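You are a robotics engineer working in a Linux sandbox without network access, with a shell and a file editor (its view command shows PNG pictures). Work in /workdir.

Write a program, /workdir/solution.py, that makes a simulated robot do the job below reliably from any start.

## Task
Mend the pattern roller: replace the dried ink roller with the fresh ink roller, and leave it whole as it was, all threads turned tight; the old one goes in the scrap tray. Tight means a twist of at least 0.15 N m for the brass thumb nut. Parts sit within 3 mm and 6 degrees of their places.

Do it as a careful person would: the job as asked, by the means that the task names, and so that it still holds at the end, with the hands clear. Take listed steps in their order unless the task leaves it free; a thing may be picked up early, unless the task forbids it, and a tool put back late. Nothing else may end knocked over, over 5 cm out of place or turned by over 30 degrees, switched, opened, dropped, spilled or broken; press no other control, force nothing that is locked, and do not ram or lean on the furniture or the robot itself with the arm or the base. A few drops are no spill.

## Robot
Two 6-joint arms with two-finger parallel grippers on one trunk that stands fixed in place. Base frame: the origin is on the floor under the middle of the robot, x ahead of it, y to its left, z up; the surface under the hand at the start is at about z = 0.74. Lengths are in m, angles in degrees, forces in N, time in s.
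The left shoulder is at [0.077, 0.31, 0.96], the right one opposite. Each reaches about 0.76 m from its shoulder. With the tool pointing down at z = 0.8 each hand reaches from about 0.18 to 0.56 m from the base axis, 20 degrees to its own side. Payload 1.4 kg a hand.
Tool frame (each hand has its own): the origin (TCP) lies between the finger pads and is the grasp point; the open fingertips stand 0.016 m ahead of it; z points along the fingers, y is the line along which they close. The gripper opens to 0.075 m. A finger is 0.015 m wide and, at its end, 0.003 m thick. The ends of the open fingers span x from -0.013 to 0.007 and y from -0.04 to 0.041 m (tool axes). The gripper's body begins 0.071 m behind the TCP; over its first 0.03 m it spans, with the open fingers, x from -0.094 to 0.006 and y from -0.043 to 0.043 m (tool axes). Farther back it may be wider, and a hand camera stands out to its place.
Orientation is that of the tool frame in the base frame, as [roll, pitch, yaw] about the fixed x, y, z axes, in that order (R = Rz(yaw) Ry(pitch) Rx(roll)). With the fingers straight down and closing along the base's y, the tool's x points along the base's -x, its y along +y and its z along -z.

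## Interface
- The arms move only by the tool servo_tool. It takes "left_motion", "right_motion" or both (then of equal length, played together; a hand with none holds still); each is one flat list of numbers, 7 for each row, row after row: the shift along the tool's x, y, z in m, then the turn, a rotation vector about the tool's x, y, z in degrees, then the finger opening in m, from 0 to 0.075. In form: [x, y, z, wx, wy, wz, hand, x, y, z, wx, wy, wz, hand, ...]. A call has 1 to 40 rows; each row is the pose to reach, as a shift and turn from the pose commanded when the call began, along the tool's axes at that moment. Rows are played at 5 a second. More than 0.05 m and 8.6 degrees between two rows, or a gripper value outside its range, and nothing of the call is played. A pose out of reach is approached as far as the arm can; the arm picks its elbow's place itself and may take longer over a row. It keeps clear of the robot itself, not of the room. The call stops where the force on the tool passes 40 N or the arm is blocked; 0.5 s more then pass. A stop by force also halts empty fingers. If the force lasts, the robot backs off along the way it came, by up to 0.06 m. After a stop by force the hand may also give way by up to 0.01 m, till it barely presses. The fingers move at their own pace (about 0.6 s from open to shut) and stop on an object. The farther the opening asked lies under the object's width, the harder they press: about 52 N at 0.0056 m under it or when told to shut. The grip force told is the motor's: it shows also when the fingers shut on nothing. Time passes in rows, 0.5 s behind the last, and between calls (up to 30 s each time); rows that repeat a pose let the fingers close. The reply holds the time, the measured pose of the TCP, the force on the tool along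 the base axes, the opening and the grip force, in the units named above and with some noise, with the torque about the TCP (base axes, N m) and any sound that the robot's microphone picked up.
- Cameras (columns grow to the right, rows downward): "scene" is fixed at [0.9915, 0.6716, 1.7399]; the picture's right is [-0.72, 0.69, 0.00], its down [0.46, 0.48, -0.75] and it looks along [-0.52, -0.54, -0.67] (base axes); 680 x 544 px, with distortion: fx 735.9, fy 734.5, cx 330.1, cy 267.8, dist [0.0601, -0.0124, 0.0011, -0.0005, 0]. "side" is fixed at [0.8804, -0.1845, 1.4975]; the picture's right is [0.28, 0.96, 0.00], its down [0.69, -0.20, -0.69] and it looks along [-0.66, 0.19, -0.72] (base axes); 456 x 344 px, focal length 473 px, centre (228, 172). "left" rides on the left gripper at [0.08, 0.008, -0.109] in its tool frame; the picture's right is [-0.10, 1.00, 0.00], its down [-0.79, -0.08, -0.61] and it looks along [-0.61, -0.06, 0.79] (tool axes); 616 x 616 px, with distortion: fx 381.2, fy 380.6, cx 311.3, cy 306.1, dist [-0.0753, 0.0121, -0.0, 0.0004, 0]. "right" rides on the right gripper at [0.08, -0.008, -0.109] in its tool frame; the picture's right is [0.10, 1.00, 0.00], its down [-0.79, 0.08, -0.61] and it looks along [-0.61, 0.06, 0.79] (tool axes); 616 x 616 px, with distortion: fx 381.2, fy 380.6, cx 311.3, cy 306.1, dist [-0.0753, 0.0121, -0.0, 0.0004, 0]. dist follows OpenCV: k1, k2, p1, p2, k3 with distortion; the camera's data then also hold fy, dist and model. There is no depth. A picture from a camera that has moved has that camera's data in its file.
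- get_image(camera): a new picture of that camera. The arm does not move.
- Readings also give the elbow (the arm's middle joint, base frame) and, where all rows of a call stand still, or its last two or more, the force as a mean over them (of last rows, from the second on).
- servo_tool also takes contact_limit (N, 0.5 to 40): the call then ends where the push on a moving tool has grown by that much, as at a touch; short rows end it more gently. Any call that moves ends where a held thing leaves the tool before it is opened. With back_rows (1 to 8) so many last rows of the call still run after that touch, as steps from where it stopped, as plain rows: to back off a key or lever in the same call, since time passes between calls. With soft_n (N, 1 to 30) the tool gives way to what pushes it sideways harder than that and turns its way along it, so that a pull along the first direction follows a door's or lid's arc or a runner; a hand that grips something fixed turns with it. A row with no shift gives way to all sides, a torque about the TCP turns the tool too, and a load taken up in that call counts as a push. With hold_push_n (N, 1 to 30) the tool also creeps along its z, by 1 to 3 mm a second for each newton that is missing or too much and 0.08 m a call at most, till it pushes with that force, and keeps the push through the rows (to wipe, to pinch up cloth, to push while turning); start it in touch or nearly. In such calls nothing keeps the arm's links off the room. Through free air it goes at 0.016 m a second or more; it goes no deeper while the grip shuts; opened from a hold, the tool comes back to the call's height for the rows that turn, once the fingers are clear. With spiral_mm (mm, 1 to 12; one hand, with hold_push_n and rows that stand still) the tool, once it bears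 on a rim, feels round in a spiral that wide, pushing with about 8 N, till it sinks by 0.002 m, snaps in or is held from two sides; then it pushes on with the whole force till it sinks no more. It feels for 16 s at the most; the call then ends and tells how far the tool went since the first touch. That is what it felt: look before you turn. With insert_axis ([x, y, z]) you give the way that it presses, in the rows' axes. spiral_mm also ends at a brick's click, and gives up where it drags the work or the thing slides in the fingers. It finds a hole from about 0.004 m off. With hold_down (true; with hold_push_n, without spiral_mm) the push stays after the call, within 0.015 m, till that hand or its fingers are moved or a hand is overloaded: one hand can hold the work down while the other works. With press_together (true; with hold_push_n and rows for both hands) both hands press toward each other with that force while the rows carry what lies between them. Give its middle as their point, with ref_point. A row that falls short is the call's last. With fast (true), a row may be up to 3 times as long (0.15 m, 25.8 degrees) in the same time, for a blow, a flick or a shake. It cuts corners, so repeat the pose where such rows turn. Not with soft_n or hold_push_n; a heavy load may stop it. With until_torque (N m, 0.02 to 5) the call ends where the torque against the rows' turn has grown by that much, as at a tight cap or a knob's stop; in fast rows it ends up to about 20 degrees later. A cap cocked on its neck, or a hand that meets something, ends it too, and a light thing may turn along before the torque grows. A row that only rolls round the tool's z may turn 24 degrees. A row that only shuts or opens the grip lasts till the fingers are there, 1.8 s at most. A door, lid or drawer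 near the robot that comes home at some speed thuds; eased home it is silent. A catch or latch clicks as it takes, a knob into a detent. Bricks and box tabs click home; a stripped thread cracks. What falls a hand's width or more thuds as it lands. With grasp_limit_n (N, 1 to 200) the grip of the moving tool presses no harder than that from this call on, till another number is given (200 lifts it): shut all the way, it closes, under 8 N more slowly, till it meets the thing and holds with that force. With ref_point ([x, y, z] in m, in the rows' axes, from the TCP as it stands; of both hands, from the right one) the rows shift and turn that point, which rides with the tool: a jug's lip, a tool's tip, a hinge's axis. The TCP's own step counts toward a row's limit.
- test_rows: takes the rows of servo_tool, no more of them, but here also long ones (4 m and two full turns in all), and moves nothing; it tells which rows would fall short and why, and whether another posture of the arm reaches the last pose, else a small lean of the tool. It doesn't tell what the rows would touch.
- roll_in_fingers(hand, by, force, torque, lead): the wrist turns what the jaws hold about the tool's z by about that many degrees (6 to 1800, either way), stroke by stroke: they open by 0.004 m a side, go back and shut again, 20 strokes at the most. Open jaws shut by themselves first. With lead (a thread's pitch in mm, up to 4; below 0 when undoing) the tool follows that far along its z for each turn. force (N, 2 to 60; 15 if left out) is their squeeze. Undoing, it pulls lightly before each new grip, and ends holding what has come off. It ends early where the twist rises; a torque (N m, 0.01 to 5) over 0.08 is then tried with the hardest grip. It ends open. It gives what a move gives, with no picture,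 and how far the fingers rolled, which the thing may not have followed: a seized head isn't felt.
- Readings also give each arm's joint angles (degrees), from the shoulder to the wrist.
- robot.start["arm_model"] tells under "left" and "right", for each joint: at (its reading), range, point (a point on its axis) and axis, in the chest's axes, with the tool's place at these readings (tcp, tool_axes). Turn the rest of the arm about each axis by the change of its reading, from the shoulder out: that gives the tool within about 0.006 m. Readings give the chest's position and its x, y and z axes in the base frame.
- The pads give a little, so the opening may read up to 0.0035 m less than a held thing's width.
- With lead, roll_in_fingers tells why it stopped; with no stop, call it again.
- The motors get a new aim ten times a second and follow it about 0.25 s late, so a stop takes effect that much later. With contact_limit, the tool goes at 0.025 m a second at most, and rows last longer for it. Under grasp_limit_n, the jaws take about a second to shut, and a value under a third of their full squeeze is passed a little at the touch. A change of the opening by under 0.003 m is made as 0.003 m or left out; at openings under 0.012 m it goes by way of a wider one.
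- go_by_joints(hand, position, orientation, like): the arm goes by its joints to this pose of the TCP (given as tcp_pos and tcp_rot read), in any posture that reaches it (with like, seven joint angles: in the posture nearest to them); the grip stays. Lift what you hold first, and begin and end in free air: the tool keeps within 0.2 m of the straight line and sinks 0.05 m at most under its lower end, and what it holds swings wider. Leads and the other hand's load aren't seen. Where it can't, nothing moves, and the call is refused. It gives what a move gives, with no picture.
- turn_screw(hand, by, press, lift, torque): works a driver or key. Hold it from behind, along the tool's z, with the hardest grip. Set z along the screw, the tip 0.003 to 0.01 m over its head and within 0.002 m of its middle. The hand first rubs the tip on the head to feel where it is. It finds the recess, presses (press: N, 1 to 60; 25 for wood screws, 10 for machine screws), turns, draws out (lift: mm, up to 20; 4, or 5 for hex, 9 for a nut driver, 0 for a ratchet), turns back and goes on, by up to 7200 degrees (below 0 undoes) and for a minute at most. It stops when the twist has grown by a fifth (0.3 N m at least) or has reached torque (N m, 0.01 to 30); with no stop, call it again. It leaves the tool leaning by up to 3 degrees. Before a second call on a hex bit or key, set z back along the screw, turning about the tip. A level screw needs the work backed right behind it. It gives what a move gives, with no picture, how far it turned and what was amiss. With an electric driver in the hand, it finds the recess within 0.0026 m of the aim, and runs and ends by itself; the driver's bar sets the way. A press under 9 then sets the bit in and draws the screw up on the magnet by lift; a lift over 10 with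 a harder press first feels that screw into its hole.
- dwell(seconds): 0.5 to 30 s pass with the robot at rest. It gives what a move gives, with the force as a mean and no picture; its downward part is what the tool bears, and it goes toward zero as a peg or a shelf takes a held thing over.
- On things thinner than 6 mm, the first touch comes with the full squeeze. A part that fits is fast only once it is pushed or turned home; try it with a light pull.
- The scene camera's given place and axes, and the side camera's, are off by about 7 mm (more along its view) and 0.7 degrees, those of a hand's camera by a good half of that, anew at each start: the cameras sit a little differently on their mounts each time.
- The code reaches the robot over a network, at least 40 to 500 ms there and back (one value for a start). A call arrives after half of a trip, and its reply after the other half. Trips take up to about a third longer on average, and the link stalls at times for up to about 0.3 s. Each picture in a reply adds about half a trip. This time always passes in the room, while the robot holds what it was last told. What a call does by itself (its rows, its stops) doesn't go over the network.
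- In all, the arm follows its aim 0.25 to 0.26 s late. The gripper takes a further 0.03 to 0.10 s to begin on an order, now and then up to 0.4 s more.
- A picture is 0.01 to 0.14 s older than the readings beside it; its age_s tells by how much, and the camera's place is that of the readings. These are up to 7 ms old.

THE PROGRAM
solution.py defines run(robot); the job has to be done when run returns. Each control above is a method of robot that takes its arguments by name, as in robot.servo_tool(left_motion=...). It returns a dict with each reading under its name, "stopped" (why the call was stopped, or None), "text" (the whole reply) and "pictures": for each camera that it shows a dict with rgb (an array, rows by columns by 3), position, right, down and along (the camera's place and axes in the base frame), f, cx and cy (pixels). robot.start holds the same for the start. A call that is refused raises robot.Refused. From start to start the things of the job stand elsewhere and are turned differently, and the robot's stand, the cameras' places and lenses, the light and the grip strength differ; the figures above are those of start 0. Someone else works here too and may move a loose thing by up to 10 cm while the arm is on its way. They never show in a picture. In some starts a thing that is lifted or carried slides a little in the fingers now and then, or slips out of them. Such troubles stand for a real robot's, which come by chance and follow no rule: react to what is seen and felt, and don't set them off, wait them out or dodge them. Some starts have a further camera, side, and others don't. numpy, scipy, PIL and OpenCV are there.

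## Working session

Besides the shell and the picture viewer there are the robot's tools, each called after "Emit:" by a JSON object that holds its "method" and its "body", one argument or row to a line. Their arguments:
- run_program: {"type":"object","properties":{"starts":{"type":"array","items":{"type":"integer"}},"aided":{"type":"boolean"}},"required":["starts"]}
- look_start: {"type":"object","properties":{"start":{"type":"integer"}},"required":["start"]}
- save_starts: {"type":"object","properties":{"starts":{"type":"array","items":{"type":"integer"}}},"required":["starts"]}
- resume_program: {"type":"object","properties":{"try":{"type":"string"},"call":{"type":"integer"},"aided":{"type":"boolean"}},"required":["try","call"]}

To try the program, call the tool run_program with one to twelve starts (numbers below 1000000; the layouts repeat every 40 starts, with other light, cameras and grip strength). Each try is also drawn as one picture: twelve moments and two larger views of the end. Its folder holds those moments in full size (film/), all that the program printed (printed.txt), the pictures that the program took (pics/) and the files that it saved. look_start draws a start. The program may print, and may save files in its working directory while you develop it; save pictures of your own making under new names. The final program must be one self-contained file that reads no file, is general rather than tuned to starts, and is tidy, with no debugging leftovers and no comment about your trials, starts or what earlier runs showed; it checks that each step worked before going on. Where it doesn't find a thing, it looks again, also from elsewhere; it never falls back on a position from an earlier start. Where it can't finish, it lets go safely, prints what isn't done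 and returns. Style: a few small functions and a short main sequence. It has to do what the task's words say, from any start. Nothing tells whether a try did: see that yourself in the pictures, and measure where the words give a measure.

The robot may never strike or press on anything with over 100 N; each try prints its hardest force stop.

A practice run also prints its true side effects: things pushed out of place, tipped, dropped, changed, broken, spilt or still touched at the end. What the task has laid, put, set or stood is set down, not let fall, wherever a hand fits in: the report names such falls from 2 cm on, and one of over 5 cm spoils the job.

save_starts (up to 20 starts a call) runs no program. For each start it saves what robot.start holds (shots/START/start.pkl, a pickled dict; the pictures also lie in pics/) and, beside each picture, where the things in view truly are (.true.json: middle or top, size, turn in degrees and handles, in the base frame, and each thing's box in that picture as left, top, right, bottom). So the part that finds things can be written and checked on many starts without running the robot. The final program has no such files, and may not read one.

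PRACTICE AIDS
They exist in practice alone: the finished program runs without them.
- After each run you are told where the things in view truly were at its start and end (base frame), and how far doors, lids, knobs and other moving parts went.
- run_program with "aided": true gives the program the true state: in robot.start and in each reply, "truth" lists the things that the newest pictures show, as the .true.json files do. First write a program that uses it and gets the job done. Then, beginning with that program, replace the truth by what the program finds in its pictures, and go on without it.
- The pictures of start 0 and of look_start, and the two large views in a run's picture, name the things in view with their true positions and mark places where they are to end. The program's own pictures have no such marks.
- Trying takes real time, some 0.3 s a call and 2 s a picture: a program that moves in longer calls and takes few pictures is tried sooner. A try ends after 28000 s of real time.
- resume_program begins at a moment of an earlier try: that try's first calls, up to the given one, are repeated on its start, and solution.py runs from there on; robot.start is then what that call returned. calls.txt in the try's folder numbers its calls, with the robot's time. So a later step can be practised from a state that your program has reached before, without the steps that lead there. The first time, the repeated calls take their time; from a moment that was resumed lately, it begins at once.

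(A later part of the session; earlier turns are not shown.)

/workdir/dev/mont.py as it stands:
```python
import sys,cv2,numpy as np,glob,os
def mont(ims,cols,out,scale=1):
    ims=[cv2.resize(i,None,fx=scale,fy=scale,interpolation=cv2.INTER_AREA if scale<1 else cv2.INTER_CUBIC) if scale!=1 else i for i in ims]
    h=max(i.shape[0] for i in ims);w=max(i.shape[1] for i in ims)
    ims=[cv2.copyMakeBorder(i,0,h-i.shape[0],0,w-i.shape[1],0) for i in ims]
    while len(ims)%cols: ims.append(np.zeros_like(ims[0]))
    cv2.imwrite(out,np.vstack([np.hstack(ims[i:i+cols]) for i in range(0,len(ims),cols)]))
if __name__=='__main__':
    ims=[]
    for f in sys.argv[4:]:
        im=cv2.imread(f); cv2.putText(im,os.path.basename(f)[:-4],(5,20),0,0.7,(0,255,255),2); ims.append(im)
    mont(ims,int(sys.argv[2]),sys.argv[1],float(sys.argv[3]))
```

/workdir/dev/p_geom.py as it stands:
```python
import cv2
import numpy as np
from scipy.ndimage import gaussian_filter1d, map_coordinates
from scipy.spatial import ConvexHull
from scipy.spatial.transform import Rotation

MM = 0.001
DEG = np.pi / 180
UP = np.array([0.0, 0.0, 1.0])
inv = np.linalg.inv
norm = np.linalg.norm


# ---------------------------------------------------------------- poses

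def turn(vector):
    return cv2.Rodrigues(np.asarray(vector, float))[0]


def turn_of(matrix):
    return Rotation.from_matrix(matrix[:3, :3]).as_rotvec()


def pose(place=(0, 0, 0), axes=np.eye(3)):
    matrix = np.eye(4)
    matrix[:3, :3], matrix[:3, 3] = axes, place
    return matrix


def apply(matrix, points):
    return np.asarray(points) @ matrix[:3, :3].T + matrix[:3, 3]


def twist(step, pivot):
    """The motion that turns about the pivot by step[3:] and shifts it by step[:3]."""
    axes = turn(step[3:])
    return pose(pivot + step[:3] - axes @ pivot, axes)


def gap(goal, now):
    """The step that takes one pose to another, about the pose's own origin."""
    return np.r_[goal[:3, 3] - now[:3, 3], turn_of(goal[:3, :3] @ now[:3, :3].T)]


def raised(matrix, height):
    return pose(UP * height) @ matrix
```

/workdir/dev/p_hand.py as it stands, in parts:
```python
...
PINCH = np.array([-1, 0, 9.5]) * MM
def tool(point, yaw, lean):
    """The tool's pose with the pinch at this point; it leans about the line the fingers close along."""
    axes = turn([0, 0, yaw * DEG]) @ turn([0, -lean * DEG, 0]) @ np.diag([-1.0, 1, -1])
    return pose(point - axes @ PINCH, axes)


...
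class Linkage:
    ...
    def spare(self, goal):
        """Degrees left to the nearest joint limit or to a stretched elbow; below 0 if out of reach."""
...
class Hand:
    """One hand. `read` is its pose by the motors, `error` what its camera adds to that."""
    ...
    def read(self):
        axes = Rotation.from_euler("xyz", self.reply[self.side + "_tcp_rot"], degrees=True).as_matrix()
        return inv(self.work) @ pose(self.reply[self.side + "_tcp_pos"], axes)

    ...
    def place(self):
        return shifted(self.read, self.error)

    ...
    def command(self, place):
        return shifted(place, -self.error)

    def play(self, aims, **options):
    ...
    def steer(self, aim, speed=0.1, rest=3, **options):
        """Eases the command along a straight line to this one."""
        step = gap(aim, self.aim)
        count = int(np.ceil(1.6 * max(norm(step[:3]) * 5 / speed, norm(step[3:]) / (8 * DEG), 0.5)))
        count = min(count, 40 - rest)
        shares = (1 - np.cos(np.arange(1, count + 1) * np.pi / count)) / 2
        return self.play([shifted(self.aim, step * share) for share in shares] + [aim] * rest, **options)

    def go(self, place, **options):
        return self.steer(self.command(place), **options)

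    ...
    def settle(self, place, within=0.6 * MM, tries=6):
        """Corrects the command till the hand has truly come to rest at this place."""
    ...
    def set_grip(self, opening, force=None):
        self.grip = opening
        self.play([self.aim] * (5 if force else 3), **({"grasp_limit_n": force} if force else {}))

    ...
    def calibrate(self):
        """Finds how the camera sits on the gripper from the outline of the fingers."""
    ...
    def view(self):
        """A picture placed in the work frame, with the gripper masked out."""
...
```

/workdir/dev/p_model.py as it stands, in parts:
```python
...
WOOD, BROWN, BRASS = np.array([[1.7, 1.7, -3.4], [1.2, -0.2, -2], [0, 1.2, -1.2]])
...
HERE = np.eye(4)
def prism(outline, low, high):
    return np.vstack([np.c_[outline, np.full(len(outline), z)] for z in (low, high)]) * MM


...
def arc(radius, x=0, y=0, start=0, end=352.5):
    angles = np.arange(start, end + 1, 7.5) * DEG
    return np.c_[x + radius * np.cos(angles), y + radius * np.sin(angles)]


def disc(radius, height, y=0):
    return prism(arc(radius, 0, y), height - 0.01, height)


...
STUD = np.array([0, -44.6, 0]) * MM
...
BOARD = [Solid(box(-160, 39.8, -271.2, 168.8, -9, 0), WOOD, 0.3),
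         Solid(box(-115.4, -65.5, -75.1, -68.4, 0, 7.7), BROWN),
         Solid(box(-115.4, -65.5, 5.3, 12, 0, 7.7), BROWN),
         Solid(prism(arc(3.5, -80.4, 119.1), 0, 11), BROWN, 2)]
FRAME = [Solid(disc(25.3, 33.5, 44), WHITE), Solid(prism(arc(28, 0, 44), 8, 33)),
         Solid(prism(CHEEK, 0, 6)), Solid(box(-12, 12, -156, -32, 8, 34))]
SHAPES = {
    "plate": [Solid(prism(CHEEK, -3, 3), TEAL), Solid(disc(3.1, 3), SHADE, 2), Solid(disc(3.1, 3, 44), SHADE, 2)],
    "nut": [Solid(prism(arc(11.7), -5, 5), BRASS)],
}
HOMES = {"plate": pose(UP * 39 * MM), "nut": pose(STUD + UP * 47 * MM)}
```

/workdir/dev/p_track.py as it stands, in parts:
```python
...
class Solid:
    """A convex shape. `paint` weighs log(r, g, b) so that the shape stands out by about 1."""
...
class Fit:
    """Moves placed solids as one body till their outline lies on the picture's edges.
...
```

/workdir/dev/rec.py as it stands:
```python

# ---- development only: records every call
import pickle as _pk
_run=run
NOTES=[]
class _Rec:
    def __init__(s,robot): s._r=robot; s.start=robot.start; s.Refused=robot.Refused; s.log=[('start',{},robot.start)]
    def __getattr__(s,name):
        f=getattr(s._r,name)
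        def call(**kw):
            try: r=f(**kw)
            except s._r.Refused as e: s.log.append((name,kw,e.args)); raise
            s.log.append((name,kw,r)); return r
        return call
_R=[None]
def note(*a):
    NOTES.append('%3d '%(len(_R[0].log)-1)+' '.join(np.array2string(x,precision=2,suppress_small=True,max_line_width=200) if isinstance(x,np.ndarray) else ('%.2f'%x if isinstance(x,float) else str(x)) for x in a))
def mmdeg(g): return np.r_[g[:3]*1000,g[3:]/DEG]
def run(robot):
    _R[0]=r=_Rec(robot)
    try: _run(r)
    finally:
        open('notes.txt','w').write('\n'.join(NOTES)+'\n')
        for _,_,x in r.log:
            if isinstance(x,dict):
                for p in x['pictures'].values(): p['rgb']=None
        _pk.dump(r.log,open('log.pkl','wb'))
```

```bash
cd /workdir; cat dev/p_geom.py dev/p_track.py dev/p_model.py dev/p_hand.py dev/e4.py dev/rec.py > solution.py; python3 -c "import solution"; cat dev/last.sh dev/geo.py dev/ba.py dev/t7.py
```

```text
ls -d /workdir/runs/* | tail -${1:-1}
import sys,pickle,json
sys.path.insert(0,'/workdir/dev')
exec(open('/workdir/dev/p_geom.py').read()); exec(open('/workdir/dev/p_track.py').read())
from mont import mont
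np.set_printoptions(precision=2,suppress=True,linewidth=170)
def prism(poly,z0,z1): 
    poly=np.array(poly,float); return np.vstack([np.c_[poly,np.full(len(poly),z)] for z in (z0,z1)])*MM
def box(x0,x1,y0,y1,z0,z1): return prism([(x0,y0),(x1,y0),(x1,y1),(x0,y1)],z0,z1)
def arc(x,y,r,a0=0,a1=360,n=48):
    a=np.radians(np.linspace(a0,a1,n,endpoint=(a1-a0)<360)); return np.c_[x+r*np.cos(a),y+r*np.sin(a)]
TEAL=np.array([-1,.5,.5])/1.0; WOOD=np.array([.5,.5,-1])/.3; BAR=np.array([.6,-.1,-1])/.5; WHITE=np.array([-.6,1,0])/1.0; BRASS=np.array([0,1,-1])/.8; DARK=-np.ones(3)/3/.8; PURPLE=np.array([0,-1,1])/.8
def draw(pic,fit=None,outline=None,s=2,crop=None):
    im=cv2.resize(pic.rgb[...,::-1].astype(np.uint8),None,fx=s,fy=s,interpolation=cv2.INTER_CUBIC)
    for f in (fit if isinstance(fit,list) else [fit] if fit else []):
        o=f.outline
        if not hasattr(f,'found') or len(f.found)!=len(o.pixels): continue
        for p,ok in zip(o.pixels,f.found): cv2.circle(im,tuple(((p+.5)*s-.5).round().astype(int).tolist()),1,(0,255,0) if ok else (255,0,255),-1)
    if outline is not None:
        for p in outline.pixels: cv2.circle(im,tuple(((p+.5)*s-.5).round().astype(int).tolist()),1,(255,0,0),-1)
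    return im
def pose_of(r,side): return pose(r[side+'_tcp_pos'],Rotation.from_euler('xyz',r[side+'_tcp_rot'],degrees=True).as_matrix())
def mmdeg(g): return np.r_[g[:3]*1000,g[3:]/DEG]
from geo import *
def bundle(views,P,model,free,rounds=4,reach=0,verbose=True):
    """views: list of dict(pic, names(optional)); pic.place is updated."""
    P=dict(P)
    for it in range(rounds):
        M=model(P); dM={}
        for k in free:
            Q=dict(P);Q[k]+=0.01; m=model(Q); dM[k]={n:(m[n][0]-M[n][0])/0.01 for n in M}
        H=np.eye(len(free))*1/9.;g=np.zeros(len(free)); st=[]
        for v in views:
            names=[n for n in M if n not in v.get('skip',())]
            S=[(Solid(*M[n]),np.eye(4)) for n in names]; pic=v['pic']
            f=Fit(pic,S,v['pivot'],[.008]*3+[3*DEG]*3,reach if it==0 else 0)
            pic.place=inv(f.motion)@pic.place; v['fit']=f
            o=Outline(pic,S,(),2.5); off,clear=o.edges(); Jp=o.slopes(v['pivot'])
            cut=4 if it<rounds-3 else 2 if it<rounds-1 else 1.2
            w=o.weight*clear*(1-(off/cut).clip(-1,1)**2)**2
            Jm=np.zeros((len(off),len(free)))
            a,b,sh=o.source[:,0].astype(int),o.source[:,1].astype(int),o.source[:,2:]
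            for j,k in enumerate(free):
                d=np.zeros((len(off),3))
                for i,n in enumerate(names):
                    s=o.number==i
                    if s.any(): d[s]=dM[k][n][a[s]]*(1-sh[s])+dM[k][n][b[s]]*sh[s]
                Jm[:,j]=((pic.pixels(o.points+d*.01)-o.pixels)*o.normal).sum(1)/.01
            A=Jp.T@(Jp*w[:,None])+np.diag(np.array([.008]*3+[3*DEG]*3)**-2.);B=Jp.T@(Jm*w[:,None])
            H+=Jm.T@(Jm*w[:,None])-B.T@np.linalg.solve(A,B); g+=Jm.T@(w*off)-B.T@np.linalg.solve(A,Jp.T@(w*off))
            st.append((f.match,np.sqrt((w*off**2).sum()/w.sum())))
        d=np.linalg.solve(H,g)
        for k,x in zip(free,d): P[k]+=x
        if verbose: print(it,np.mean(st,0),np.abs(d).max())
    sd=np.sqrt(np.diag(inv(H)))
    print({k:(round(float(P[k]),2),round(float(s),2)) for k,s in zip(free,sd)})
    return P
def darkfree(pic):
    pic.free=1-cv2.dilate((cv2.GaussianBlur(pic.rgb,(0,0),1.5).max(2)<75).astype(np.uint8)*(np.arange(616)>235)[:,None].astype(np.uint8),np.ones((9,9),np.uint8)); pic.free[450:]=0
from ba import *
import glob
exec(open('dev/model0.py').read())
P0.update(bar1=-71,bar2=9,pegx=-80,pegy=119,py0=-64,py1=60,pr1=7,wr=25.2,wz=33.5,hr=3.15,pegz=11,barw=3.4)
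V,X=pickle.load(open('dev/fing.pkl','rb'))
def fingerfree(pic,x,w):
    keep=pic.place; pic.place=x; m=np.ones((616,616),np.uint8)
    for k in(1,-1):
        pts=np.vstack([V,[(7,30,-65),(-45,2,-60)]]); cv2.fillPoly(m,[pic.pixels((pts+[0,w*500,0])*[1,k,1]*MM).round().astype(np.int32)],0)
    m[400:]=0; pic.free=cv2.erode(m,np.ones((7,7),np.uint8)); pic.place=keep
views=[]
for run in sorted(glob.glob('runs/005_*'))+['runs/004_start0']:
    s=int(run.split('start')[1]); L=pickle.load(open(run+'/log.pkl','rb'))
    c=pickle.load(open(run+'/c.pkl','rb'))[0] if s else [.47,.001]
    W=pose([c[0],c[1],0.749])
    for i,e in enumerate(L):
        if e['r']['pictures'] and e['tag'] not in('fing','g30','g0'):
            side=e['side']; r=L[i-1]['r']; pic=Picture(e['r']['pictures'][side]); fingerfree(pic,X[s,side],r[side+'_opening'])
            tcp=inv(W)@pose_of(r,side); pic.place=c0=tcp@X[s,side]
            views.append(dict(pic=pic,pivot=tcp[:3,3],tcp=tcp,c0=c0,tag=e['tag'],s=s,side=side,q=r[side+'_joint angles'],W=W,F=r[side+'_ft_force']))
P=bundle(views,P0,model,[k for k in P0 if k not in('bz','h1','h2','bx0','by0')],6,40)
out=[]
for v in views:
    v['true']=v['pic'].place@inv(v['c0'])@v['tcp']
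    if v['s'] in(1,3) or v['fit'].match<.7: print(v['s'],v['side'],v['tag'],mmdeg(gap(v['true'],v['tcp'])).round(1),round(v['fit'].match,2),mmdeg(v['fit'].doubt)[:3])
    if v['s']==24 and v['side']=='right': out.append(draw(v['pic'],v['fit'],s=2)[:800])
pickle.dump([{**{k:x for k,x in v.items() if k not in('pic','fit')},'match':v['fit'].match,'doubt':v['fit'].doubt} for v in views],open('dev/views.pkl','wb'))
mont(out,3,'v/m.png',0.45)
```

Emit:
{"method": "run_program", "body": {
  "starts": [0],
  "aided": true
}}

```text
start 0: the program ran to its end; ended at 180 s after 108 calls; force stops 0; side effects: none; picture: runs/007_start0/film.png
truly, at the start (base frame, m): stamp wheel middle [0.47, 0.045, 0.77], turned -90.0 degrees; fresh ink roller middle [0.47, 0.123, 0.762], turned -54.0 degrees; side plate middle [0.47, -0.001, 0.788], turned -90.0 degrees; brass thumb nut middle [0.47, -0.043, 0.796], turned -90.0 degrees; dried ink roller middle [0.47, 0.001, 0.77], turned -90.0 degrees; roller scrap top [0.395, -0.215, 0.753], turned -90.0 degrees; scrap tray middle [0.395, -0.215, 0.761], turned -90.0 degrees; pattern roller board middle [0.41, -0.05, 0.75], turned -90.0 degrees; roller frame middle [0.47, -0.047, 0.775], turned -90.0 degrees; glitter jar middle [0.42, 0.66, 0.768], turned -80.0 degrees; glue bottle middle [0.5, 0.65, 0.8], turned -110.0 degrees; word stamp middle [0.57, -0.28, 0.777], turned -90.0 degrees; note card middle [0.567, 0.52, 0.741], turned -90.0 degrees; word stamp middle [0.57, -0.38, 0.777], turned -90.0 degrees; ink pad middle [0.62, 0.37, 0.748], turned -90.0 degrees; craft mat middle [0.62, -0.03, 0.741], turned -90.0 degrees
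truly, at the end (base frame, m): stamp wheel middle [0.47, 0.045, 0.77], turned -89.0 degrees; fresh ink roller middle [0.47, 0.123, 0.762], turned -54.0 degrees; side plate middle [0.47, -0.001, 0.788], turned -90.0 degrees; brass thumb nut middle [0.47, -0.043, 0.798], turned 83.0 degrees; dried ink roller middle [0.47, 0.002, 0.77], turned -89.0 degrees; roller scrap top [0.395, -0.215, 0.753], turned -90.0 degrees; roller frame middle [0.47, -0.047, 0.775], turned -89.0 degrees; pattern roller board middle [0.41, -0.05, 0.75], turned -90.0 degrees; craft mat middle [0.62, -0.03, 0.741], turned -90.0 degrees; scrap tray middle [0.395, -0.215, 0.761], turned -90.0 degrees; card offcut middle [0.65, -0.215, 0.741], turned -168.0 degrees; word stamp middle [0.57, -0.28, 0.777], turned -90.0 degrees; ink pad middle [0.62, 0.23, 0.748], turned -90.0 degrees; word stamp middle [0.57, -0.38, 0.777], turned -90.0 degrees; marker middle [0.675, -0.33, 0.747], turned -96.0 degrees; chipboard tag middle [0.544, -0.52, 0.8], turned -90.0 degrees
```

```bash
cd /workdir; cat runs/007_start0/notes.txt; ls runs/007_start0 runs/007_start0/pics; cat runs/007_start0/printed.txt
```

```text
  3 cal True
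  4 look  0.86 679 [-2.57 -7.35  2.55 -2.22 -3.12 -0.81] pinch [-60.58 -10.19 134.29]
  6 look  0.98 373 [-2.79 -8.38 -2.45 -2.72 -2.94 -0.97] pinch [-90.03  58.44  26.86]
  7 touch [ 0.5 -0.9  1.7] [ 0.01 -0.04  0.01] 30.30 0.10 stopped in row 18 (left hand): the force on the tool changed by as much as was asked; the commanded pose now lies on the row's line, as far along as the tool got [('stopped in row 18 (left hand)', "the force on the tool changed by as much as was asked; the commanded pose now lies on the row's line, as far along as the tool got")]
  8 [-2.3  1.3  1.3] [-0.04 -0.03 -0.08] 30.30 0.10 None []
  9 look  1.00 284 [-2.01 -7.65 -2.66 -2.7  -2.83 -0.81] pinch [-89.02  60.06   6.24]
  9 tips [[1.31 1.36 1.2 ]
 [1.38 1.42 1.28]]
 12 look  0.87 515 [-2.64 -7.27  3.77 -1.93 -3.38 -1.07] pinch [-89.52  60.04  35.67]
 13 touch [-1.3 -0.3  1.9] [-0.01  0.02  0.  ] 30.30 0.10 stopped in row 24 (left hand): the force on the tool changed by as much as was asked; the commanded pose now lies on the row's line, as far along as the tool got [('stopped in row 24 (left hand)', "the force on the tool changed by as much as was asked; the commanded pose now lies on the row's line, as far along as the tool got")]
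 14 [-0.6 -0.9  1.4] [ 0.01  0.05 -0.01] 30.30 0.00 None []
 15 look  0.89 373 [-2.27 -6.76  4.12 -2.01 -3.61 -1.07] pinch [-89.35  61.9    8.29]
 15 tips [[5.51 1.25 0.89]
 [5.14 0.88 0.46]]
 19 look  0.93 805 [-2.03 -7.01  1.22 -2.32 -3.12 -0.98] pinch [  0.84 -45.31  69.36]
 21 look  0.94 852 [-0.89 -5.79  1.02 -2.32 -3.13 -0.84] pinch [  0.71 -44.15  58.05]
 22 True
 23 look  0.95 821 [-0.98 -6.    1.16 -2.23 -3.13 -0.86] pinch [ -0.58 -44.46  50.59]
 23 nut [  0.07 -44.57  49.18] 0.49
 24 grip [ 2.8 -0.4  2.2] [-0.07  0.04  0.01] 22.80 19.80 None []
 25 turn [ 4.8 -2.8  1. ] [ 0.08 -0.02 -0.09] 22.40 19.50 None []
 26 turn [ 4.9 -2.8 -1. ] [ 0.05  0.05 -0.01] 22.40 18.90 None []
 30 True
 31 look  0.84 703 [-2.12 -7.93  1.29 -1.98 -2.87 -1.08] pinch [ -1.46 -46.15  53.6 ]
 31 nut [ -0.01 -44.53  46.84] 0.55
 32 grip [ 2.7 -3.1  1. ] [0.06 0.04 0.  ] 22.40 20.40 None []
 33 turn [ 4.8 -3.7  1.6] [ 0.02 -0.06 -0.02] 22.40 19.90 None []
 34 turn [-2.3  2.1  0.9] [ 0.   -0.07 -0.07] 22.40 20.50 None []
 39 True
 40 look  0.93 795 [-2.93 -8.39  1.46 -2.34 -3.21 -1.26] pinch [ -0.35 -45.63  52.04]
 40 nut [ -0.21 -44.53  49.51] 0.49
 41 grip [ 0.9 -0.7  0.4] [-0.01 -0.03 -0.01] 22.80 16.50 None []
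 42 turn [ 3.9 -3.4 -0.9] [ 0.05 -0.02 -0.01] 22.80 16.20 None []
 43 turn [ 2.6 -4.1 -0.1] [ 0.11 -0.02 -0.05] 22.80 16.20 None []
 49 True
 50 look  0.80 670 [-1.28 -7.11  1.52 -2.05 -2.82 -1.03] pinch [  2.03 -43.59  54.51]
 50 nut [ -0.17 -44.51  47.21] 0.47
 51 grip [-2.8  1.9  0.2] [-0.04 -0.07  0.02] 22.40 19.60 None []
 52 turn [ 3.1 -3.5  2.2] [ 0.03  0.01 -0.04] 22.40 19.40 None []
 53 turn [-4.6  3.2  0.1] [ 0.1   0.02 -0.04] 22.40 19.50 None []
 57 True
 58 look  0.74 632 [-2.2  -7.12  1.53 -2.54 -3.39 -0.91] pinch [ -0.97 -45.22  51.5 ]
 58 nut [ -0.18 -44.5   47.86] 0.56
 59 grip [ 3.5 -1.   1. ] [ 0.    0.07 -0.02] 22.80 20.70 None []
 60 turn [-5.3  4.1 -3.2] [-0.04 -0.01 -0.01] 22.80 20.50 None []
 61 turn [ 3.9 -2.3  2.1] [-0.06 -0.01 -0.05] 22.80 20.30 None []
 66 True
 67 look  0.95 802 [-2.63 -7.78  0.93 -2.35 -3.08 -1.13] pinch [ -0.77 -45.6   52.44]
 67 nut [ -0.31 -44.51  50.48] 0.50
 68 grip [-0.9  0.8  0.8] [ 0.01 -0.02  0.  ] 22.80 20.60 None []
 69 turn [ 5.9 -4.3 -2.3] [ 0.05  0.   -0.02] 22.80 20.20 None []
 70 turn [ 0.3 -0.1 -1.1] [-0.07  0.   -0.03] 22.80 21.00 None []
 74 True
 75 look  0.85 715 [-2.07 -7.45  1.61 -2.12 -3.03 -1.06] pinch [  0.35 -45.07  55.72]
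 75 nut [ -0.11 -44.48  48.13] 0.45
 76 grip [ 1.4 -1.6  0.9] [-0.01  0.03 -0.03] 22.40 20.20 None []
 77 turn [ 4.4 -3.   3.5] [ 0.   -0.05 -0.05] 22.40 20.00 None []
 78 turn [-3.8  3.7  2. ] [ 0.   -0.01 -0.01] 22.40 19.90 None []
 85 True
 86 look  0.94 798 [-2.29 -7.59  1.09 -2.35 -3.14 -1.12] pinch [ -0.25 -44.44  52.82]
 86 nut [  0.09 -44.45  50.73] 0.45
 87 grip [ 2.7 -1.7  4. ] [-0.02  0.   -0.01] 22.40 19.40 None []
 88 turn [-0.7  0.6 -3.3] [-0.07 -0.02 -0.04] 22.40 19.60 None []
 89 turn [ 1.7 -1.2 -0.8] [-0.04  0.04 -0.03] 22.40 19.40 None []
 94 True
 95 look  0.92 777 [-2.04 -7.42  0.76 -2.18 -2.84 -0.91] pinch [ -0.44 -44.33  53.57]
 95 nut [  0.21 -44.4   48.23] 0.60
 96 grip [-1.4  0.2 -0.3] [-0.04  0.   -0.02] 22.40 20.10 None []
 97 turn [ 4.1 -2.7  2.6] [-0.05 -0.04 -0.05] 22.40 20.70 None []
 98 turn [ 2.9 -2.4 -0.1] [ 0.1   0.   -0.02] 22.40 19.80 None []
102 True
103 look  0.83 697 [-2.46 -8.29  1.47 -2.   -3.   -1.11] pinch [  0.06 -45.6   53.88]
103 nut [  0.25 -44.36  48.94] 0.54
104 grip [-1.2  1.   0.2] [ 0.02 -0.06  0.05] 22.40 20.00 None []
105 turn [ 4.7 -3.   1.3] [ 0.03 -0.01 -0.07] 22.40 20.10 None []
106 turn [-3.8  2.4 -0.1] [ 0.12 -0.03 -0.08] 22.40 19.80 None []
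runs/007_start0:
calls.txt
film
film.png
log.pkl
notes.txt
pics
printed.txt
solution.py

runs/007_start0/pics:
000_left.json
000_left.png
000_right.json
000_right.png
000_scene.json
000_scene.png
000_side.json
000_side.png
004_left.json
004_left.png
005_left.json
005_left.png
007_left.json
007_left.png
011_left.json
011_left.png
015_left.json
015_left.png
019_left.json
019_left.png
024_left.json
024_left.png
026_left.json
026_left.png
029_left.json
029_left.png
039_left.json
039_left.png
050_left.json
050_left.png
063_left.json
063_left.png
074_left.json
074_left.png
085_left.json
085_left.png
095_left.json
095_left.png
108_left.json
108_left.png
119_left.json
119_left.png
128_left.json
128_left.png
```

View /workdir/runs/007_start0/film.png

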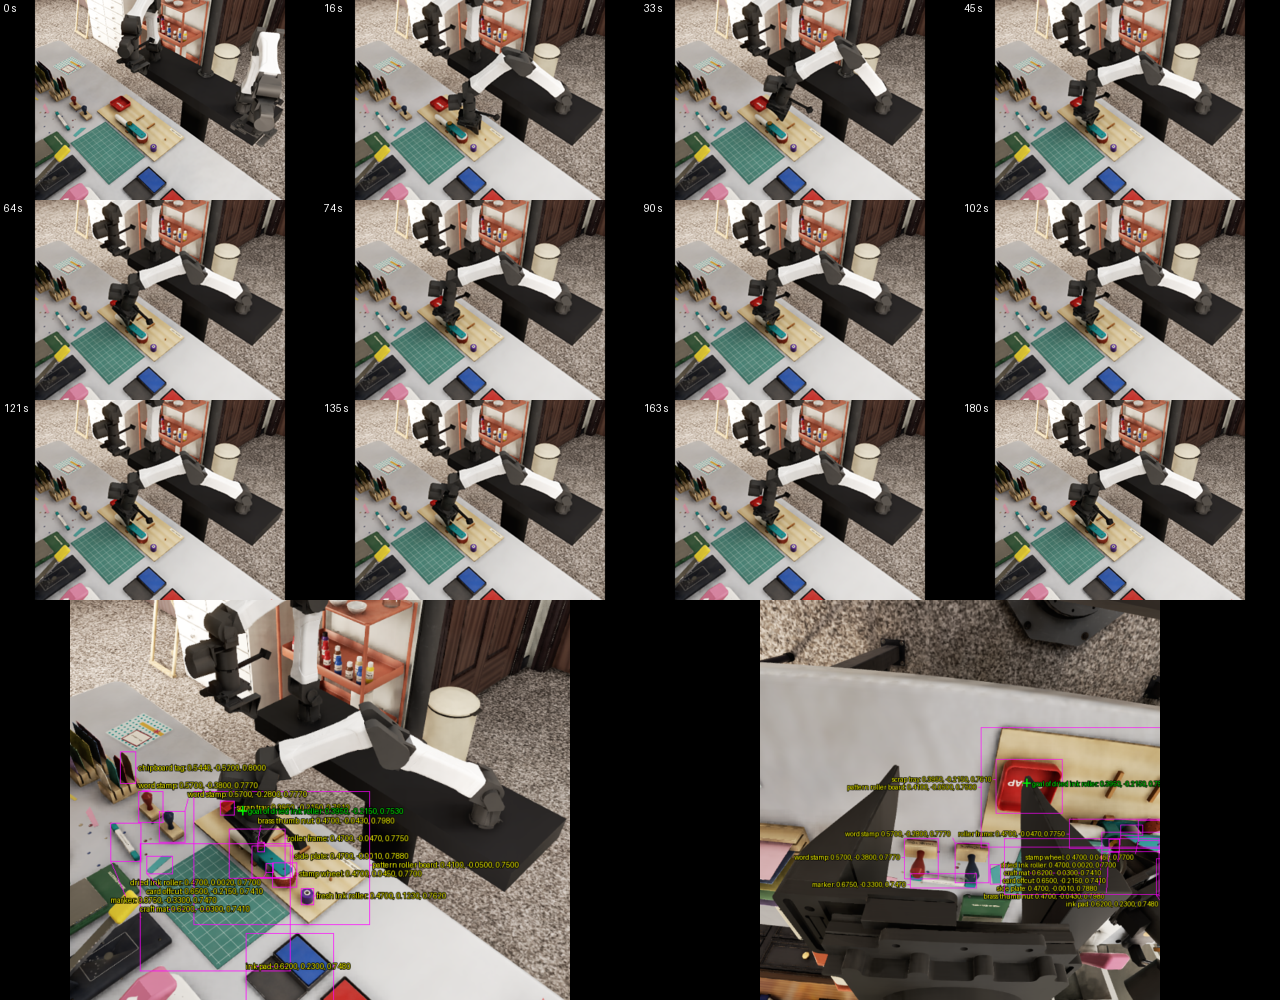

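```bash
cd /workdir; p=runs/007_start0/pics; python3 dev/mont.py v/m.png 3 0.8 $p/026_left.png $p/029_left.png $p/039_left.png $p/108_left.png $p/119_left.png $p/128_left.png; head -40 runs/007_start0/calls.txt | cut -c1-150
```

```text
1 2.8 s servo_tool
2 8.0 s servo_tool
3 8.1 s get_image
4 8.2 s get_image
5 11.6 s servo_tool
6 11.6 s get_image
7 16.0 s servo_tool
8 17.0 s dwell
9 17.1 s get_image
10 19.2 s servo_tool
11 21.4 s servo_tool
12 21.4 s get_image
13 26.9 s servo_tool
14 27.9 s dwell
15 28.0 s get_image
16 30.1 s servo_tool
17 32.6 s servo_tool
18 35.0 s servo_tool
19 35.1 s get_image
20 36.6 s servo_tool
21 36.7 s get_image
22 38.6 s servo_tool
23 38.6 s get_image
24 41.0 s servo_tool
25 42.0 s servo_tool
26 44.7 s servo_tool
27 45.9 s servo_tool
28 48.9 s servo_tool
29 50.2 s servo_tool
30 51.6 s servo_tool
31 51.6 s get_image
32 54.0 s servo_tool
33 54.9 s servo_tool
34 57.7 s servo_tool
35 59.0 s servo_tool
36 62.1 s servo_tool
37 63.5 s servo_tool
38 64.9 s servo_tool
39 66.2 s servo_tool
40 66.3 s get_image
```

View /workdir/v/m.png

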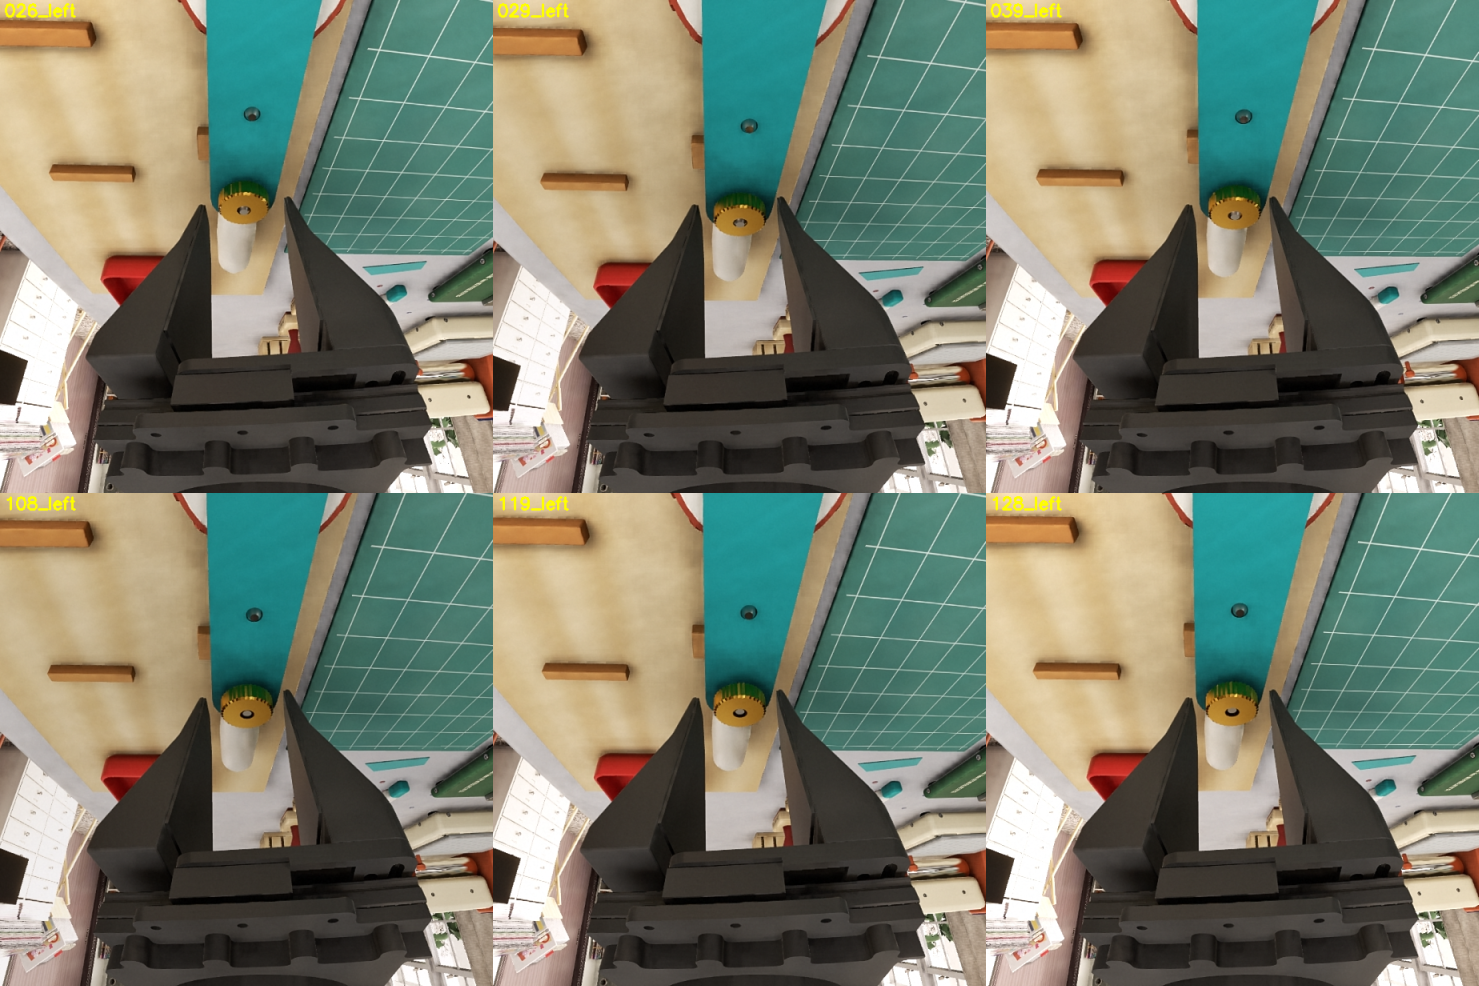

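```bash
cd /workdir; cat > dev/common.py <<'EOF'


SHAPES['nut']=[Solid(disc(11.7,5),BRASS),Solid(prism(arc(11),-5,4.9))]
def placed(things): return [(s,HERE) for s in BOARD+FRAME]+[(s,p) for n,p in things.items() for s in SHAPES[n]]
def look(h,things,reach=12,tag=''):
    pic=h.view(); k=reach/12
    f=Fit(pic,placed(things),h.place[:3,3],[3*MM*k]*3+[1*DEG*k]*3,reach)
    pic.place=inv(f.motion)@pic.place; h.error=gap(inv(f.motion)@h.place,h.read)
    note('look',tag,f.match,f.seen,mmdeg(h.error),'pinch',apply(h.place,PINCH)*1000); return pic
def ft(h): return np.array(h.reply[h.side+'_ft_force']),np.array(h.reply[h.side+'_wrist_torque']),h.opening*1000,h.reply[h.side+'_gripper_force'],h.reply['stopped'],[(k,v) for k,v in h.reply.items() if not k.startswith(('left_','right_','chest','left joints','right joints')) and k not in('text','pictures','truth','stopped','clock')]
def truth(h,name):
    r=[x for _,_,x in _R[0].log if isinstance(x,dict) and x.get('truth')][-1]
    for t in r['truth']:
        if t['name']==name: return np.r_[apply(inv(h.work),t['centre'])*1000,t['yaw'],t.get('tilt',0)]
def begin(robot,side):
    th={t['name']:t for t in robot.start['truth']}
    c=np.array(th['side plate']['centre']); W=pose([c[0],c[1]+.002,.749])
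    H={s:Hand(robot,s,W) for s in('left','right')}
    for s,k in(('left',1),('right',-1)):
        if s!=side: H[s].steer(inv(W)@tool([.27,k*.33,.96],0,0),speed=.2)
    return H[side]
def swing(h,N,a,b,lean,step=8,**o):
    return h.play([h.command(tool(N,y,lean)) for y in np.linspace(a,b,2+int(abs(b-a)//step))[1:]],**o)
EOF
cat > dev/e5.py <<'EOF'
def run(robot):
    h=begin(robot,'left'); things=dict(HOMES)
    h.go(tool(np.array([-.06,0,.13]),-45,15),speed=.2); note('cal',h.calibrate()); look(h,things,40)
    N=STUD+UP*.0505; A,B,L=-100,50,15
    note([round(h.linkage.spare(tool(N,y,L))) for y in range(-150,120,15)])
    h.grip=.042; h.go(tool(N+UP*.025,A,L)); look(h,things); h.go(tool(N+UP*.008,A,L)); look(h,things)
    h.go(tool(N,A,L),speed=.03); h.settle(tool(N,A,L),1*MM); z0=0; 
    for k in range(26):
        h.set_grip(0,20); note('grip',*ft(h))
        swing(h,N,A,B,L); note('turn',*ft(h),apply(h.place,PINCH)*1000)
        h.set_grip(.042)
        if k==0: look(h,things)
        swing(h,N,B,A,L,step=24,fast=True); h.play([h.aim]*3)
        look(h,{'plate':HOMES['plate']}); t=truth(h,'brass thumb nut'); note('nut',k,t,truth(h,'roller frame'))
        if t is None or t[2]<z0+.1 : break
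        z0=t[2]; N=STUD+UP*(t[2]+3.5)*MM
EOF
cat > dev/mk.sh <<'EOF'
cd /workdir; cat dev/p_geom.py dev/p_track.py dev/p_model.py dev/p_hand.py dev/common.py dev/$1.py dev/rec.py > solution.py; python3 -c "import solution"
EOF
chmod +x dev/mk.sh; dev/mk.sh e5; python3 - <<'EOF'
import pickle
L=pickle.load(open('/workdir/runs/007_start0/log.pkl','rb'))
print(L[-6][2].get('truth'))
print(L[-6][2]['text'][:1500])
EOF
```

```text
[{'name': 'stamp wheel', 'centre': [0.469, 0.045, 0.77], 'size': [0.056, 0.056, 0.026], 'yaw': -90.0, 'tilt': 0, 'foot_top_z': [0.757, 0.783]}, {'name': 'fresh ink roller', 'centre': [0.47, 0.123, 0.762], 'size': [0.029, 0.029, 0.026], 'yaw': -54.0, 'tilt': 0, 'foot_top_z': [0.749, 0.775]}, {'name': 'side plate', 'centre': [0.47, -0.001, 0.788], 'size': [0.124, 0.032, 0.006], 'yaw': -91.0, 'tilt': 0, 'foot_top_z': [0.785, 0.791]}, {'name': 'brass thumb nut', 'centre': [0.47, -0.043, 0.798], 'size': [0.024, 0.024, 0.01], 'yaw': -6.0, 'tilt': 0, 'foot_top_z': [0.793, 0.803]}, {'name': 'dried ink roller', 'centre': [0.469, 0.002, 0.77], 'size': [0.029, 0.029, 0.026], 'yaw': -90.0, 'tilt': 0, 'foot_top_z': [0.757, 0.783]}, {'name': 'roller scrap', 'top': [0.395, -0.215, 0.753], 'size': [0.079, 0.079], 'yaw': -90.0}, {'name': 'roller frame', 'centre': [0.47, -0.047, 0.775], 'size': [0.216, 0.032, 0.053], 'yaw': -90.0, 'tilt': 0, 'foot_top_z': [0.749, 0.802]}, {'name': 'pattern roller board', 'centre': [0.41, -0.05, 0.75], 'size': [0.44, 0.2, 0.021], 'yaw': -90.0, 'tilt': 0, 'foot_top_z': [0.74, 0.761]}, {'name': 'craft mat', 'centre': [0.62, -0.03, 0.741], 'size': [0.3, 0.2, 0.003], 'yaw': -90.0, 'tilt': 0, 'foot_top_z': [0.74, 0.743]}, {'name': 'scrap tray', 'centre': [0.395, -0.215, 0.761], 'size': [0.085, 0.085, 0.024], 'yaw': -90.0, 'tilt': 0, 'foot_top_z':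 [0.749, 0.773]}, {'name': 'card offcut', 'centre': [0.65, -0.215, 0.741], 'size': [0.07, 0.022, 0.001], 'yaw': -168.0, 'tilt': 0, 'foot_top_z': [0.74, 0.741]}, {'name': 'word stamp', 'centre': [0.57, -0.28, 0.777], 'size': [0.064, 0.036, 0.074], 'yaw': -90.0, 'tilt': 0, 'foot_top_z': [0.74, 0.814]}, {'name': 'ink pad', 'centre': [0.62, 0.23, 0.748], 'size': [0.11, 0.144, 0.016], 'yaw': -90.0, 'tilt': 0, 'foot_top_z': [0.74, 0.756]}, {'name': 'word stamp', 'centre': [0.57, -0.38, 0.777], 'size': [0.064, 0.036, 0.074], 'yaw': -90.0, 'tilt': 0, 'foot_top_z': [0.74, 0.814]}, {'name': 'marker', 'centre': [0.675, -0.33, 0.747], 'size': [0.15, 0.015, 0.015], 'yaw': -96.0, 'tilt': 0, 'foot_top_z': [0.74, 0.755]}, {'name': 'chipboard tag', 'centre': [0.544, -0.52, 0.8], 'size': [0.054, 0.104, 0.002], 'yaw': -90.0, 'tilt': 93, 'foot_top_z': [0.748, 0.852]}]
taken
```

```bash
cd /workdir; python3 - <<'EOF'
s=open('dev/e5.py').read()
s=s.replace("z0=0; ","zs=[0]*5; ").replace("if t is None or t[2]<z0+.1 : break","zs.append(t[2])\n        if t[2]<zs[-5]+.1 : break").replace("z0=t[2]; ","").replace("range(26)","range(32)")
open('dev/e5.py','w').write(s)
EOF
dev/mk.sh e5
```

```text
(no output)
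```

Emit:
{"method": "run_program", "body": {
  "starts": [0],
  "aided": true
}}

```text
start 0: the program crashed; ended at 24 s after 20 calls; force stops 0; side effects: none; picture: runs/008_start0/film.png
truly, at the start (base frame, m): stamp wheel middle [0.47, 0.045, 0.77], turned -90.0 degrees; fresh ink roller middle [0.47, 0.123, 0.762], turned -54.0 degrees; side plate middle [0.47, -0.001, 0.788], turned -90.0 degrees; brass thumb nut middle [0.47, -0.043, 0.796], turned -90.0 degrees; dried ink roller middle [0.47, 0.001, 0.77], turned -90.0 degrees; roller scrap top [0.395, -0.215, 0.753], turned -90.0 degrees; scrap tray middle [0.395, -0.215, 0.761], turned -90.0 degrees; pattern roller board middle [0.41, -0.05, 0.75], turned -90.0 degrees; roller frame middle [0.47, -0.047, 0.775], turned -90.0 degrees; glitter jar middle [0.42, 0.66, 0.768], turned -80.0 degrees; glue bottle middle [0.5, 0.65, 0.8], turned -110.0 degrees; word stamp middle [0.57, -0.28, 0.777], turned -90.0 degrees; note card middle [0.567, 0.52, 0.741], turned -90.0 degrees; word stamp middle [0.57, -0.38, 0.777], turned -90.0 degrees; ink pad middle [0.62, 0.37, 0.748], turned -90.0 degrees; craft mat middle [0.62, -0.03, 0.741], turned -90.0 degrees
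truly, at the end (base frame, m): stamp wheel middle [0.47, 0.045, 0.77], turned -90.0 degrees; fresh ink roller middle [0.47, 0.123, 0.762], turned -54.0 degrees; side plate middle [0.47, -0.001, 0.788], turned -90.0 degrees; brass thumb nut middle [0.47, -0.043, 0.796], turned -90.0 degrees; dried ink roller middle [0.47, 0.001, 0.77], turned -90.0 degrees; roller scrap top [0.395, -0.215, 0.753], turned -90.0 degrees; roller frame middle [0.47, -0.047, 0.775], turned -90.0 degrees; pattern roller board middle [0.41, -0.05, 0.75], turned -90.0 degrees; craft mat middle [0.62, -0.03, 0.741], turned -90.0 degrees; scrap tray middle [0.395, -0.215, 0.761], turned -90.0 degrees; card offcut middle [0.65, -0.215, 0.741], turned -168.0 degrees; word stamp middle [0.57, -0.28, 0.777], turned -90.0 degrees; ink pad middle [0.62, 0.23, 0.748], turned -90.0 degrees; word stamp middle [0.57, -0.38, 0.777], turned -90.0 degrees; marker middle [0.675, -0.33, 0.747], turned -96.0 degrees; chipboard tag middle [0.544, -0.52, 0.8], turned -90.0 degrees
Traceback (most recent call last):
  File "solution.py", line 503, in run
    try: _run(r)
         ~~~~^^^
  File "solution.py", line 478, in run
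    swing(h,N,B,A,L,step=24,fast=True); h.play([h.aim]*3)
    ~~~~~^^^^^^^^^^^^^^^^^^^^^^^^^^^^^
  File "solution.py", line 465, in swing
    return h.play([h.command(tool(N,y,lean)) for y in np.linspace(a,b,2+int(abs(b-a)//step))[1:]],**o)
           ~~~~~~^^^^^^^^^^^^^^^^^^^^^^^^^^^^^^^^^^^^^^^^^^^^^^^^^^^^^^^^^^^^^^^^^^^^^^^^^^^^^^^^^^^^^
  File "solution.py", line 386, in play
    self.reply = self.robot.servo_tool(**{self.side + "_motion": [float(v) for v in rows]}, **options)
                 ~~~~~~~~~~~~~~~~~~~~~^^^^^^^^^^^^^^^^^^^^^^^^^^^^^^^^^^^^^^^^^^^^^^^^^^^^^^^^^^^^^^^^
  File "solution.py", line 493, in call
    try: r=f(**kw)
           ~^^^^^^
Refused: row 1 steps farther than a row can; nothing moved
```

```bash
cd /workdir; cat runs/008_start0/notes.txt | cut -c1-400; p=runs/008_start0/pics; ls $p | grep png; python3 dev/mont.py v/m.png 4 0.6 $(ls $p/*left.png | tail -4)
```

```text
  3 cal True
  4 look  0.88 686 [-2.34 -7.06  2.52 -2.25 -3.12 -0.9 ] pinch [-59.27  -8.6  134.37]
  4 [-1, -1, -1, 0, 4, 7, 8, 9, 9, 8, 6, 3, -2, -1, -1, -1, -1, -1]
  6 look  0.15 117 [-3.57 -6.72 -1.42 -3.81 -4.82 -2.31] pinch [-14.29 -34.8   75.42]
  8 look  0.15 114 [-5.37 -7.8  -2.27 -4.12 -5.16 -2.34] pinch [-13.02 -38.74  78.95]
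 16 grip [ 2.  -1.  -0.3] [-0.02  0.02  0.04] 0.00 30.40 None []
 17 turn [ 0.9 -0.2 -0.4] [0.05 0.02 0.02] 0.00 30.10 None [('left hand out of reach, approached as far as the arm can', "row 1 (row 1: the arm can't take that pose from this posture; short by 0.021 m and 4.0 degrees)")] [-13.93 -35.09  62.19]
 19 look  0.91 716 [  0.07 -10.25   0.67  -2.37  -2.81  -1.08] pinch [ -6.89 -39.55  68.45]
000_left.png
000_right.png
000_scene.png
000_side.png
004_left.png
005_left.png
007_left.png
009_left.png
022_left.png
```

View /workdir/v/m.png

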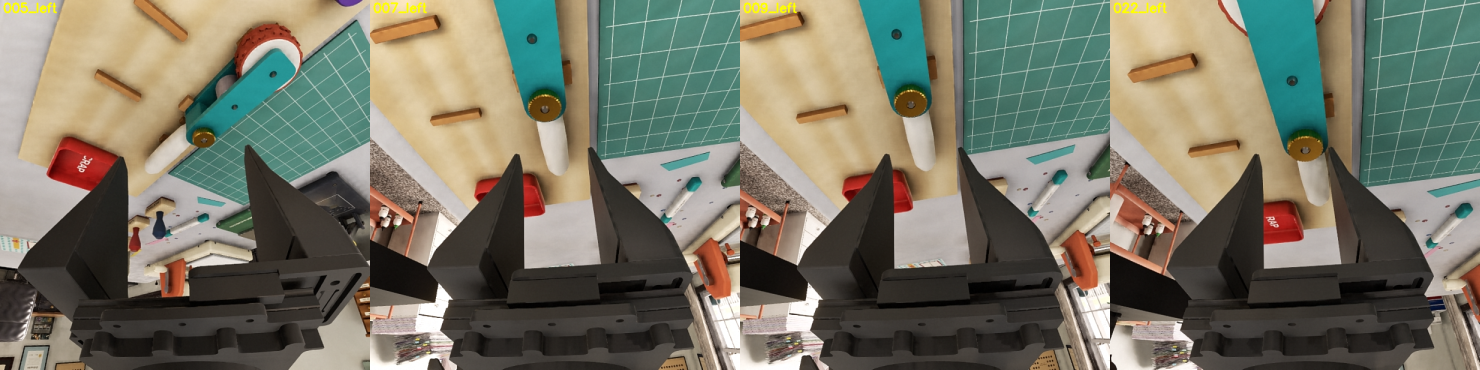

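```bash
cd /workdir; python3 - <<'EOF'
import pickle,numpy as np
L=pickle.load(open('/workdir/runs/008_start0/log.pkl','rb'))
print(L[0][2]['arm_model']['left']['range'])
for i,(n,kw,r) in enumerate(L):
    if n=='servo_tool' and isinstance(r,dict) and 'left_motion' in kw:
        print(i,r['clock'],r['left_tcp_pos'],r['left_tcp_rot'],r['left_joint angles'],[v[:150] for k,v in r.items() if 'reach' in k])
    elif n=='get_image': print(i,r['pictures']['left']['position'],r['pictures']['left'].get('age_s'))
EOF
```

```text
[[-148.0, 173.0], [-88.0, 118.0], [0.0, 0.0], [2.0, 175.0], [-88.0, 88.0], [2.0, 178.0], [-118.0, 118.0]]
2 8.0 [0.4102, 0.0023, 0.8895] [-179.8, 15.2, 135.4] [40.3, 39.7, 0.0, 70.9, 54.3, 88.6, -4.2] []
3 [0.3418 0.0816 0.974 ] 0.047
4 [0.3418 0.0816 0.974 ] 0.04
5 11.0 [0.4593, -0.0235, 0.8347] [-176.0, 12.3, 90.3] [38.9, 74.1, 0.0, 18.9, 82.3, 78.0, -50.8] ["row 9 (row 9: the arm can't take that pose from this posture; short by 0.006 m and 4.0 degrees)"]
6 [0.4752 0.0768 0.9235] 0.053
7 12.1 [0.4622, -0.0262, 0.839] [-177.0, 13.0, 89.8] [38.9, 73.7, 0.0, 18.5, 81.9, 78.0, -51.0] ["row 1 (row 1: the arm can't take that pose from this posture; short by 0.012 m and 3.0 degrees)"]
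8 [0.4775 0.0753 0.9265] 0.029
9 13.4 [0.4639, -0.0273, 0.8358] [-177.1, 13.4, 88.8] [38.8, 74.8, 0.0, 17.1, 82.2, 77.6, -52.1] ["row 3 (row 3: the arm can't take that pose from this posture; short by 0.005 m and 1.0 degrees)"]
10 14.2 [0.4613, -0.025, 0.8289] [-176.2, 12.7, 88.5] [38.8, 75.5, 0.0, 17.4, 82.5, 77.6, -52.6] ["row 1 (row 1: the arm can't take that pose from this posture; short by 0.007 m and 2.0 degrees)"]
11 14.9 [0.4639, -0.0264, 0.8319] [-176.9, 13.2, 88.1] [38.8, 75.2, 0.0, 17.1, 82.2, 77.6, -52.9] ["row 1 (row 1: the arm can't take that pose from this posture; short by 0.006 m and 1.0 degrees)"]
12 15.7 [0.4635, -0.0262, 0.8316] [-176.8, 13.1, 87.8] [38.8, 75.4, 0.0, 16.9, 82.4, 77.7, -53.1] ["row 1 (row 1: the arm can't take that pose from this posture; short by 0.007 m and 2.0 degrees)"]
13 16.5 [0.4617, -0.0238, 0.8267] [-176.1, 12.5, 87.7] [38.7, 75.4, 0.0, 18.0, 82.3, 77.7, -53.5] ["row 1 (row 1: the arm can't take that pose from this posture; short by 0.006 m and 1.0 degrees)"]
14 17.2 [0.4653, -0.0267, 0.8293] [-177.1, 13.2, 87.2] [38.8, 75.5, 0.0, 17.2, 81.9, 77.6, -53.8] ["row 1 (row 1: the arm can't take that pose from this posture; short by 0.007 m and 1.0 degrees)"]
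15 18.0 [0.4615, -0.0237, 0.8241] [-176.0, 12.4, 87.2] [38.8, 76.2, 0.0, 16.9, 82.8, 77.7, -54.0] ["row 1 (row 1: the arm can't take that pose from this posture; short by 0.006 m and 1.0 degrees)"]
16 21.5 [0.4612, -0.0232, 0.8241] [-175.9, 12.4, 87.0] [38.7, 75.6, 0.0, 18.2, 82.3, 77.5, -54.3] []
17 22.3 [0.4616, -0.0227, 0.8223] [-175.9, 12.4, 87.1] [38.7, 74.8, 0.0, 20.3, 81.0, 77.5, -54.3] ["row 1 (row 1: the arm can't take that pose from this posture; short by 0.021 m and 4.0 degrees)"]
18 23.9 [0.4634, -0.0249, 0.8257] [-176.5, 12.8, 86.9] [38.7, 76.2, 0.0, 16.6, 82.6, 77.6, -54.3] []
19 [0.4845 0.0752 0.9136] 0.035
```

```bash
cd /workdir; python3 - <<'EOF'
s=open('dev/e5.py').read()
s=s.replace("begin(robot,'left')","begin(robot,'right')").replace(",-45,15)",",20,15)").replace("-100,50,15","-40,100,15").replace("spare(tool(N,y,L))","spare(h.command(tool(N,y,L)))")
open('dev/e5.py','w').write(s)
EOF
dev/mk.sh e5
```

```text
(no output)
```

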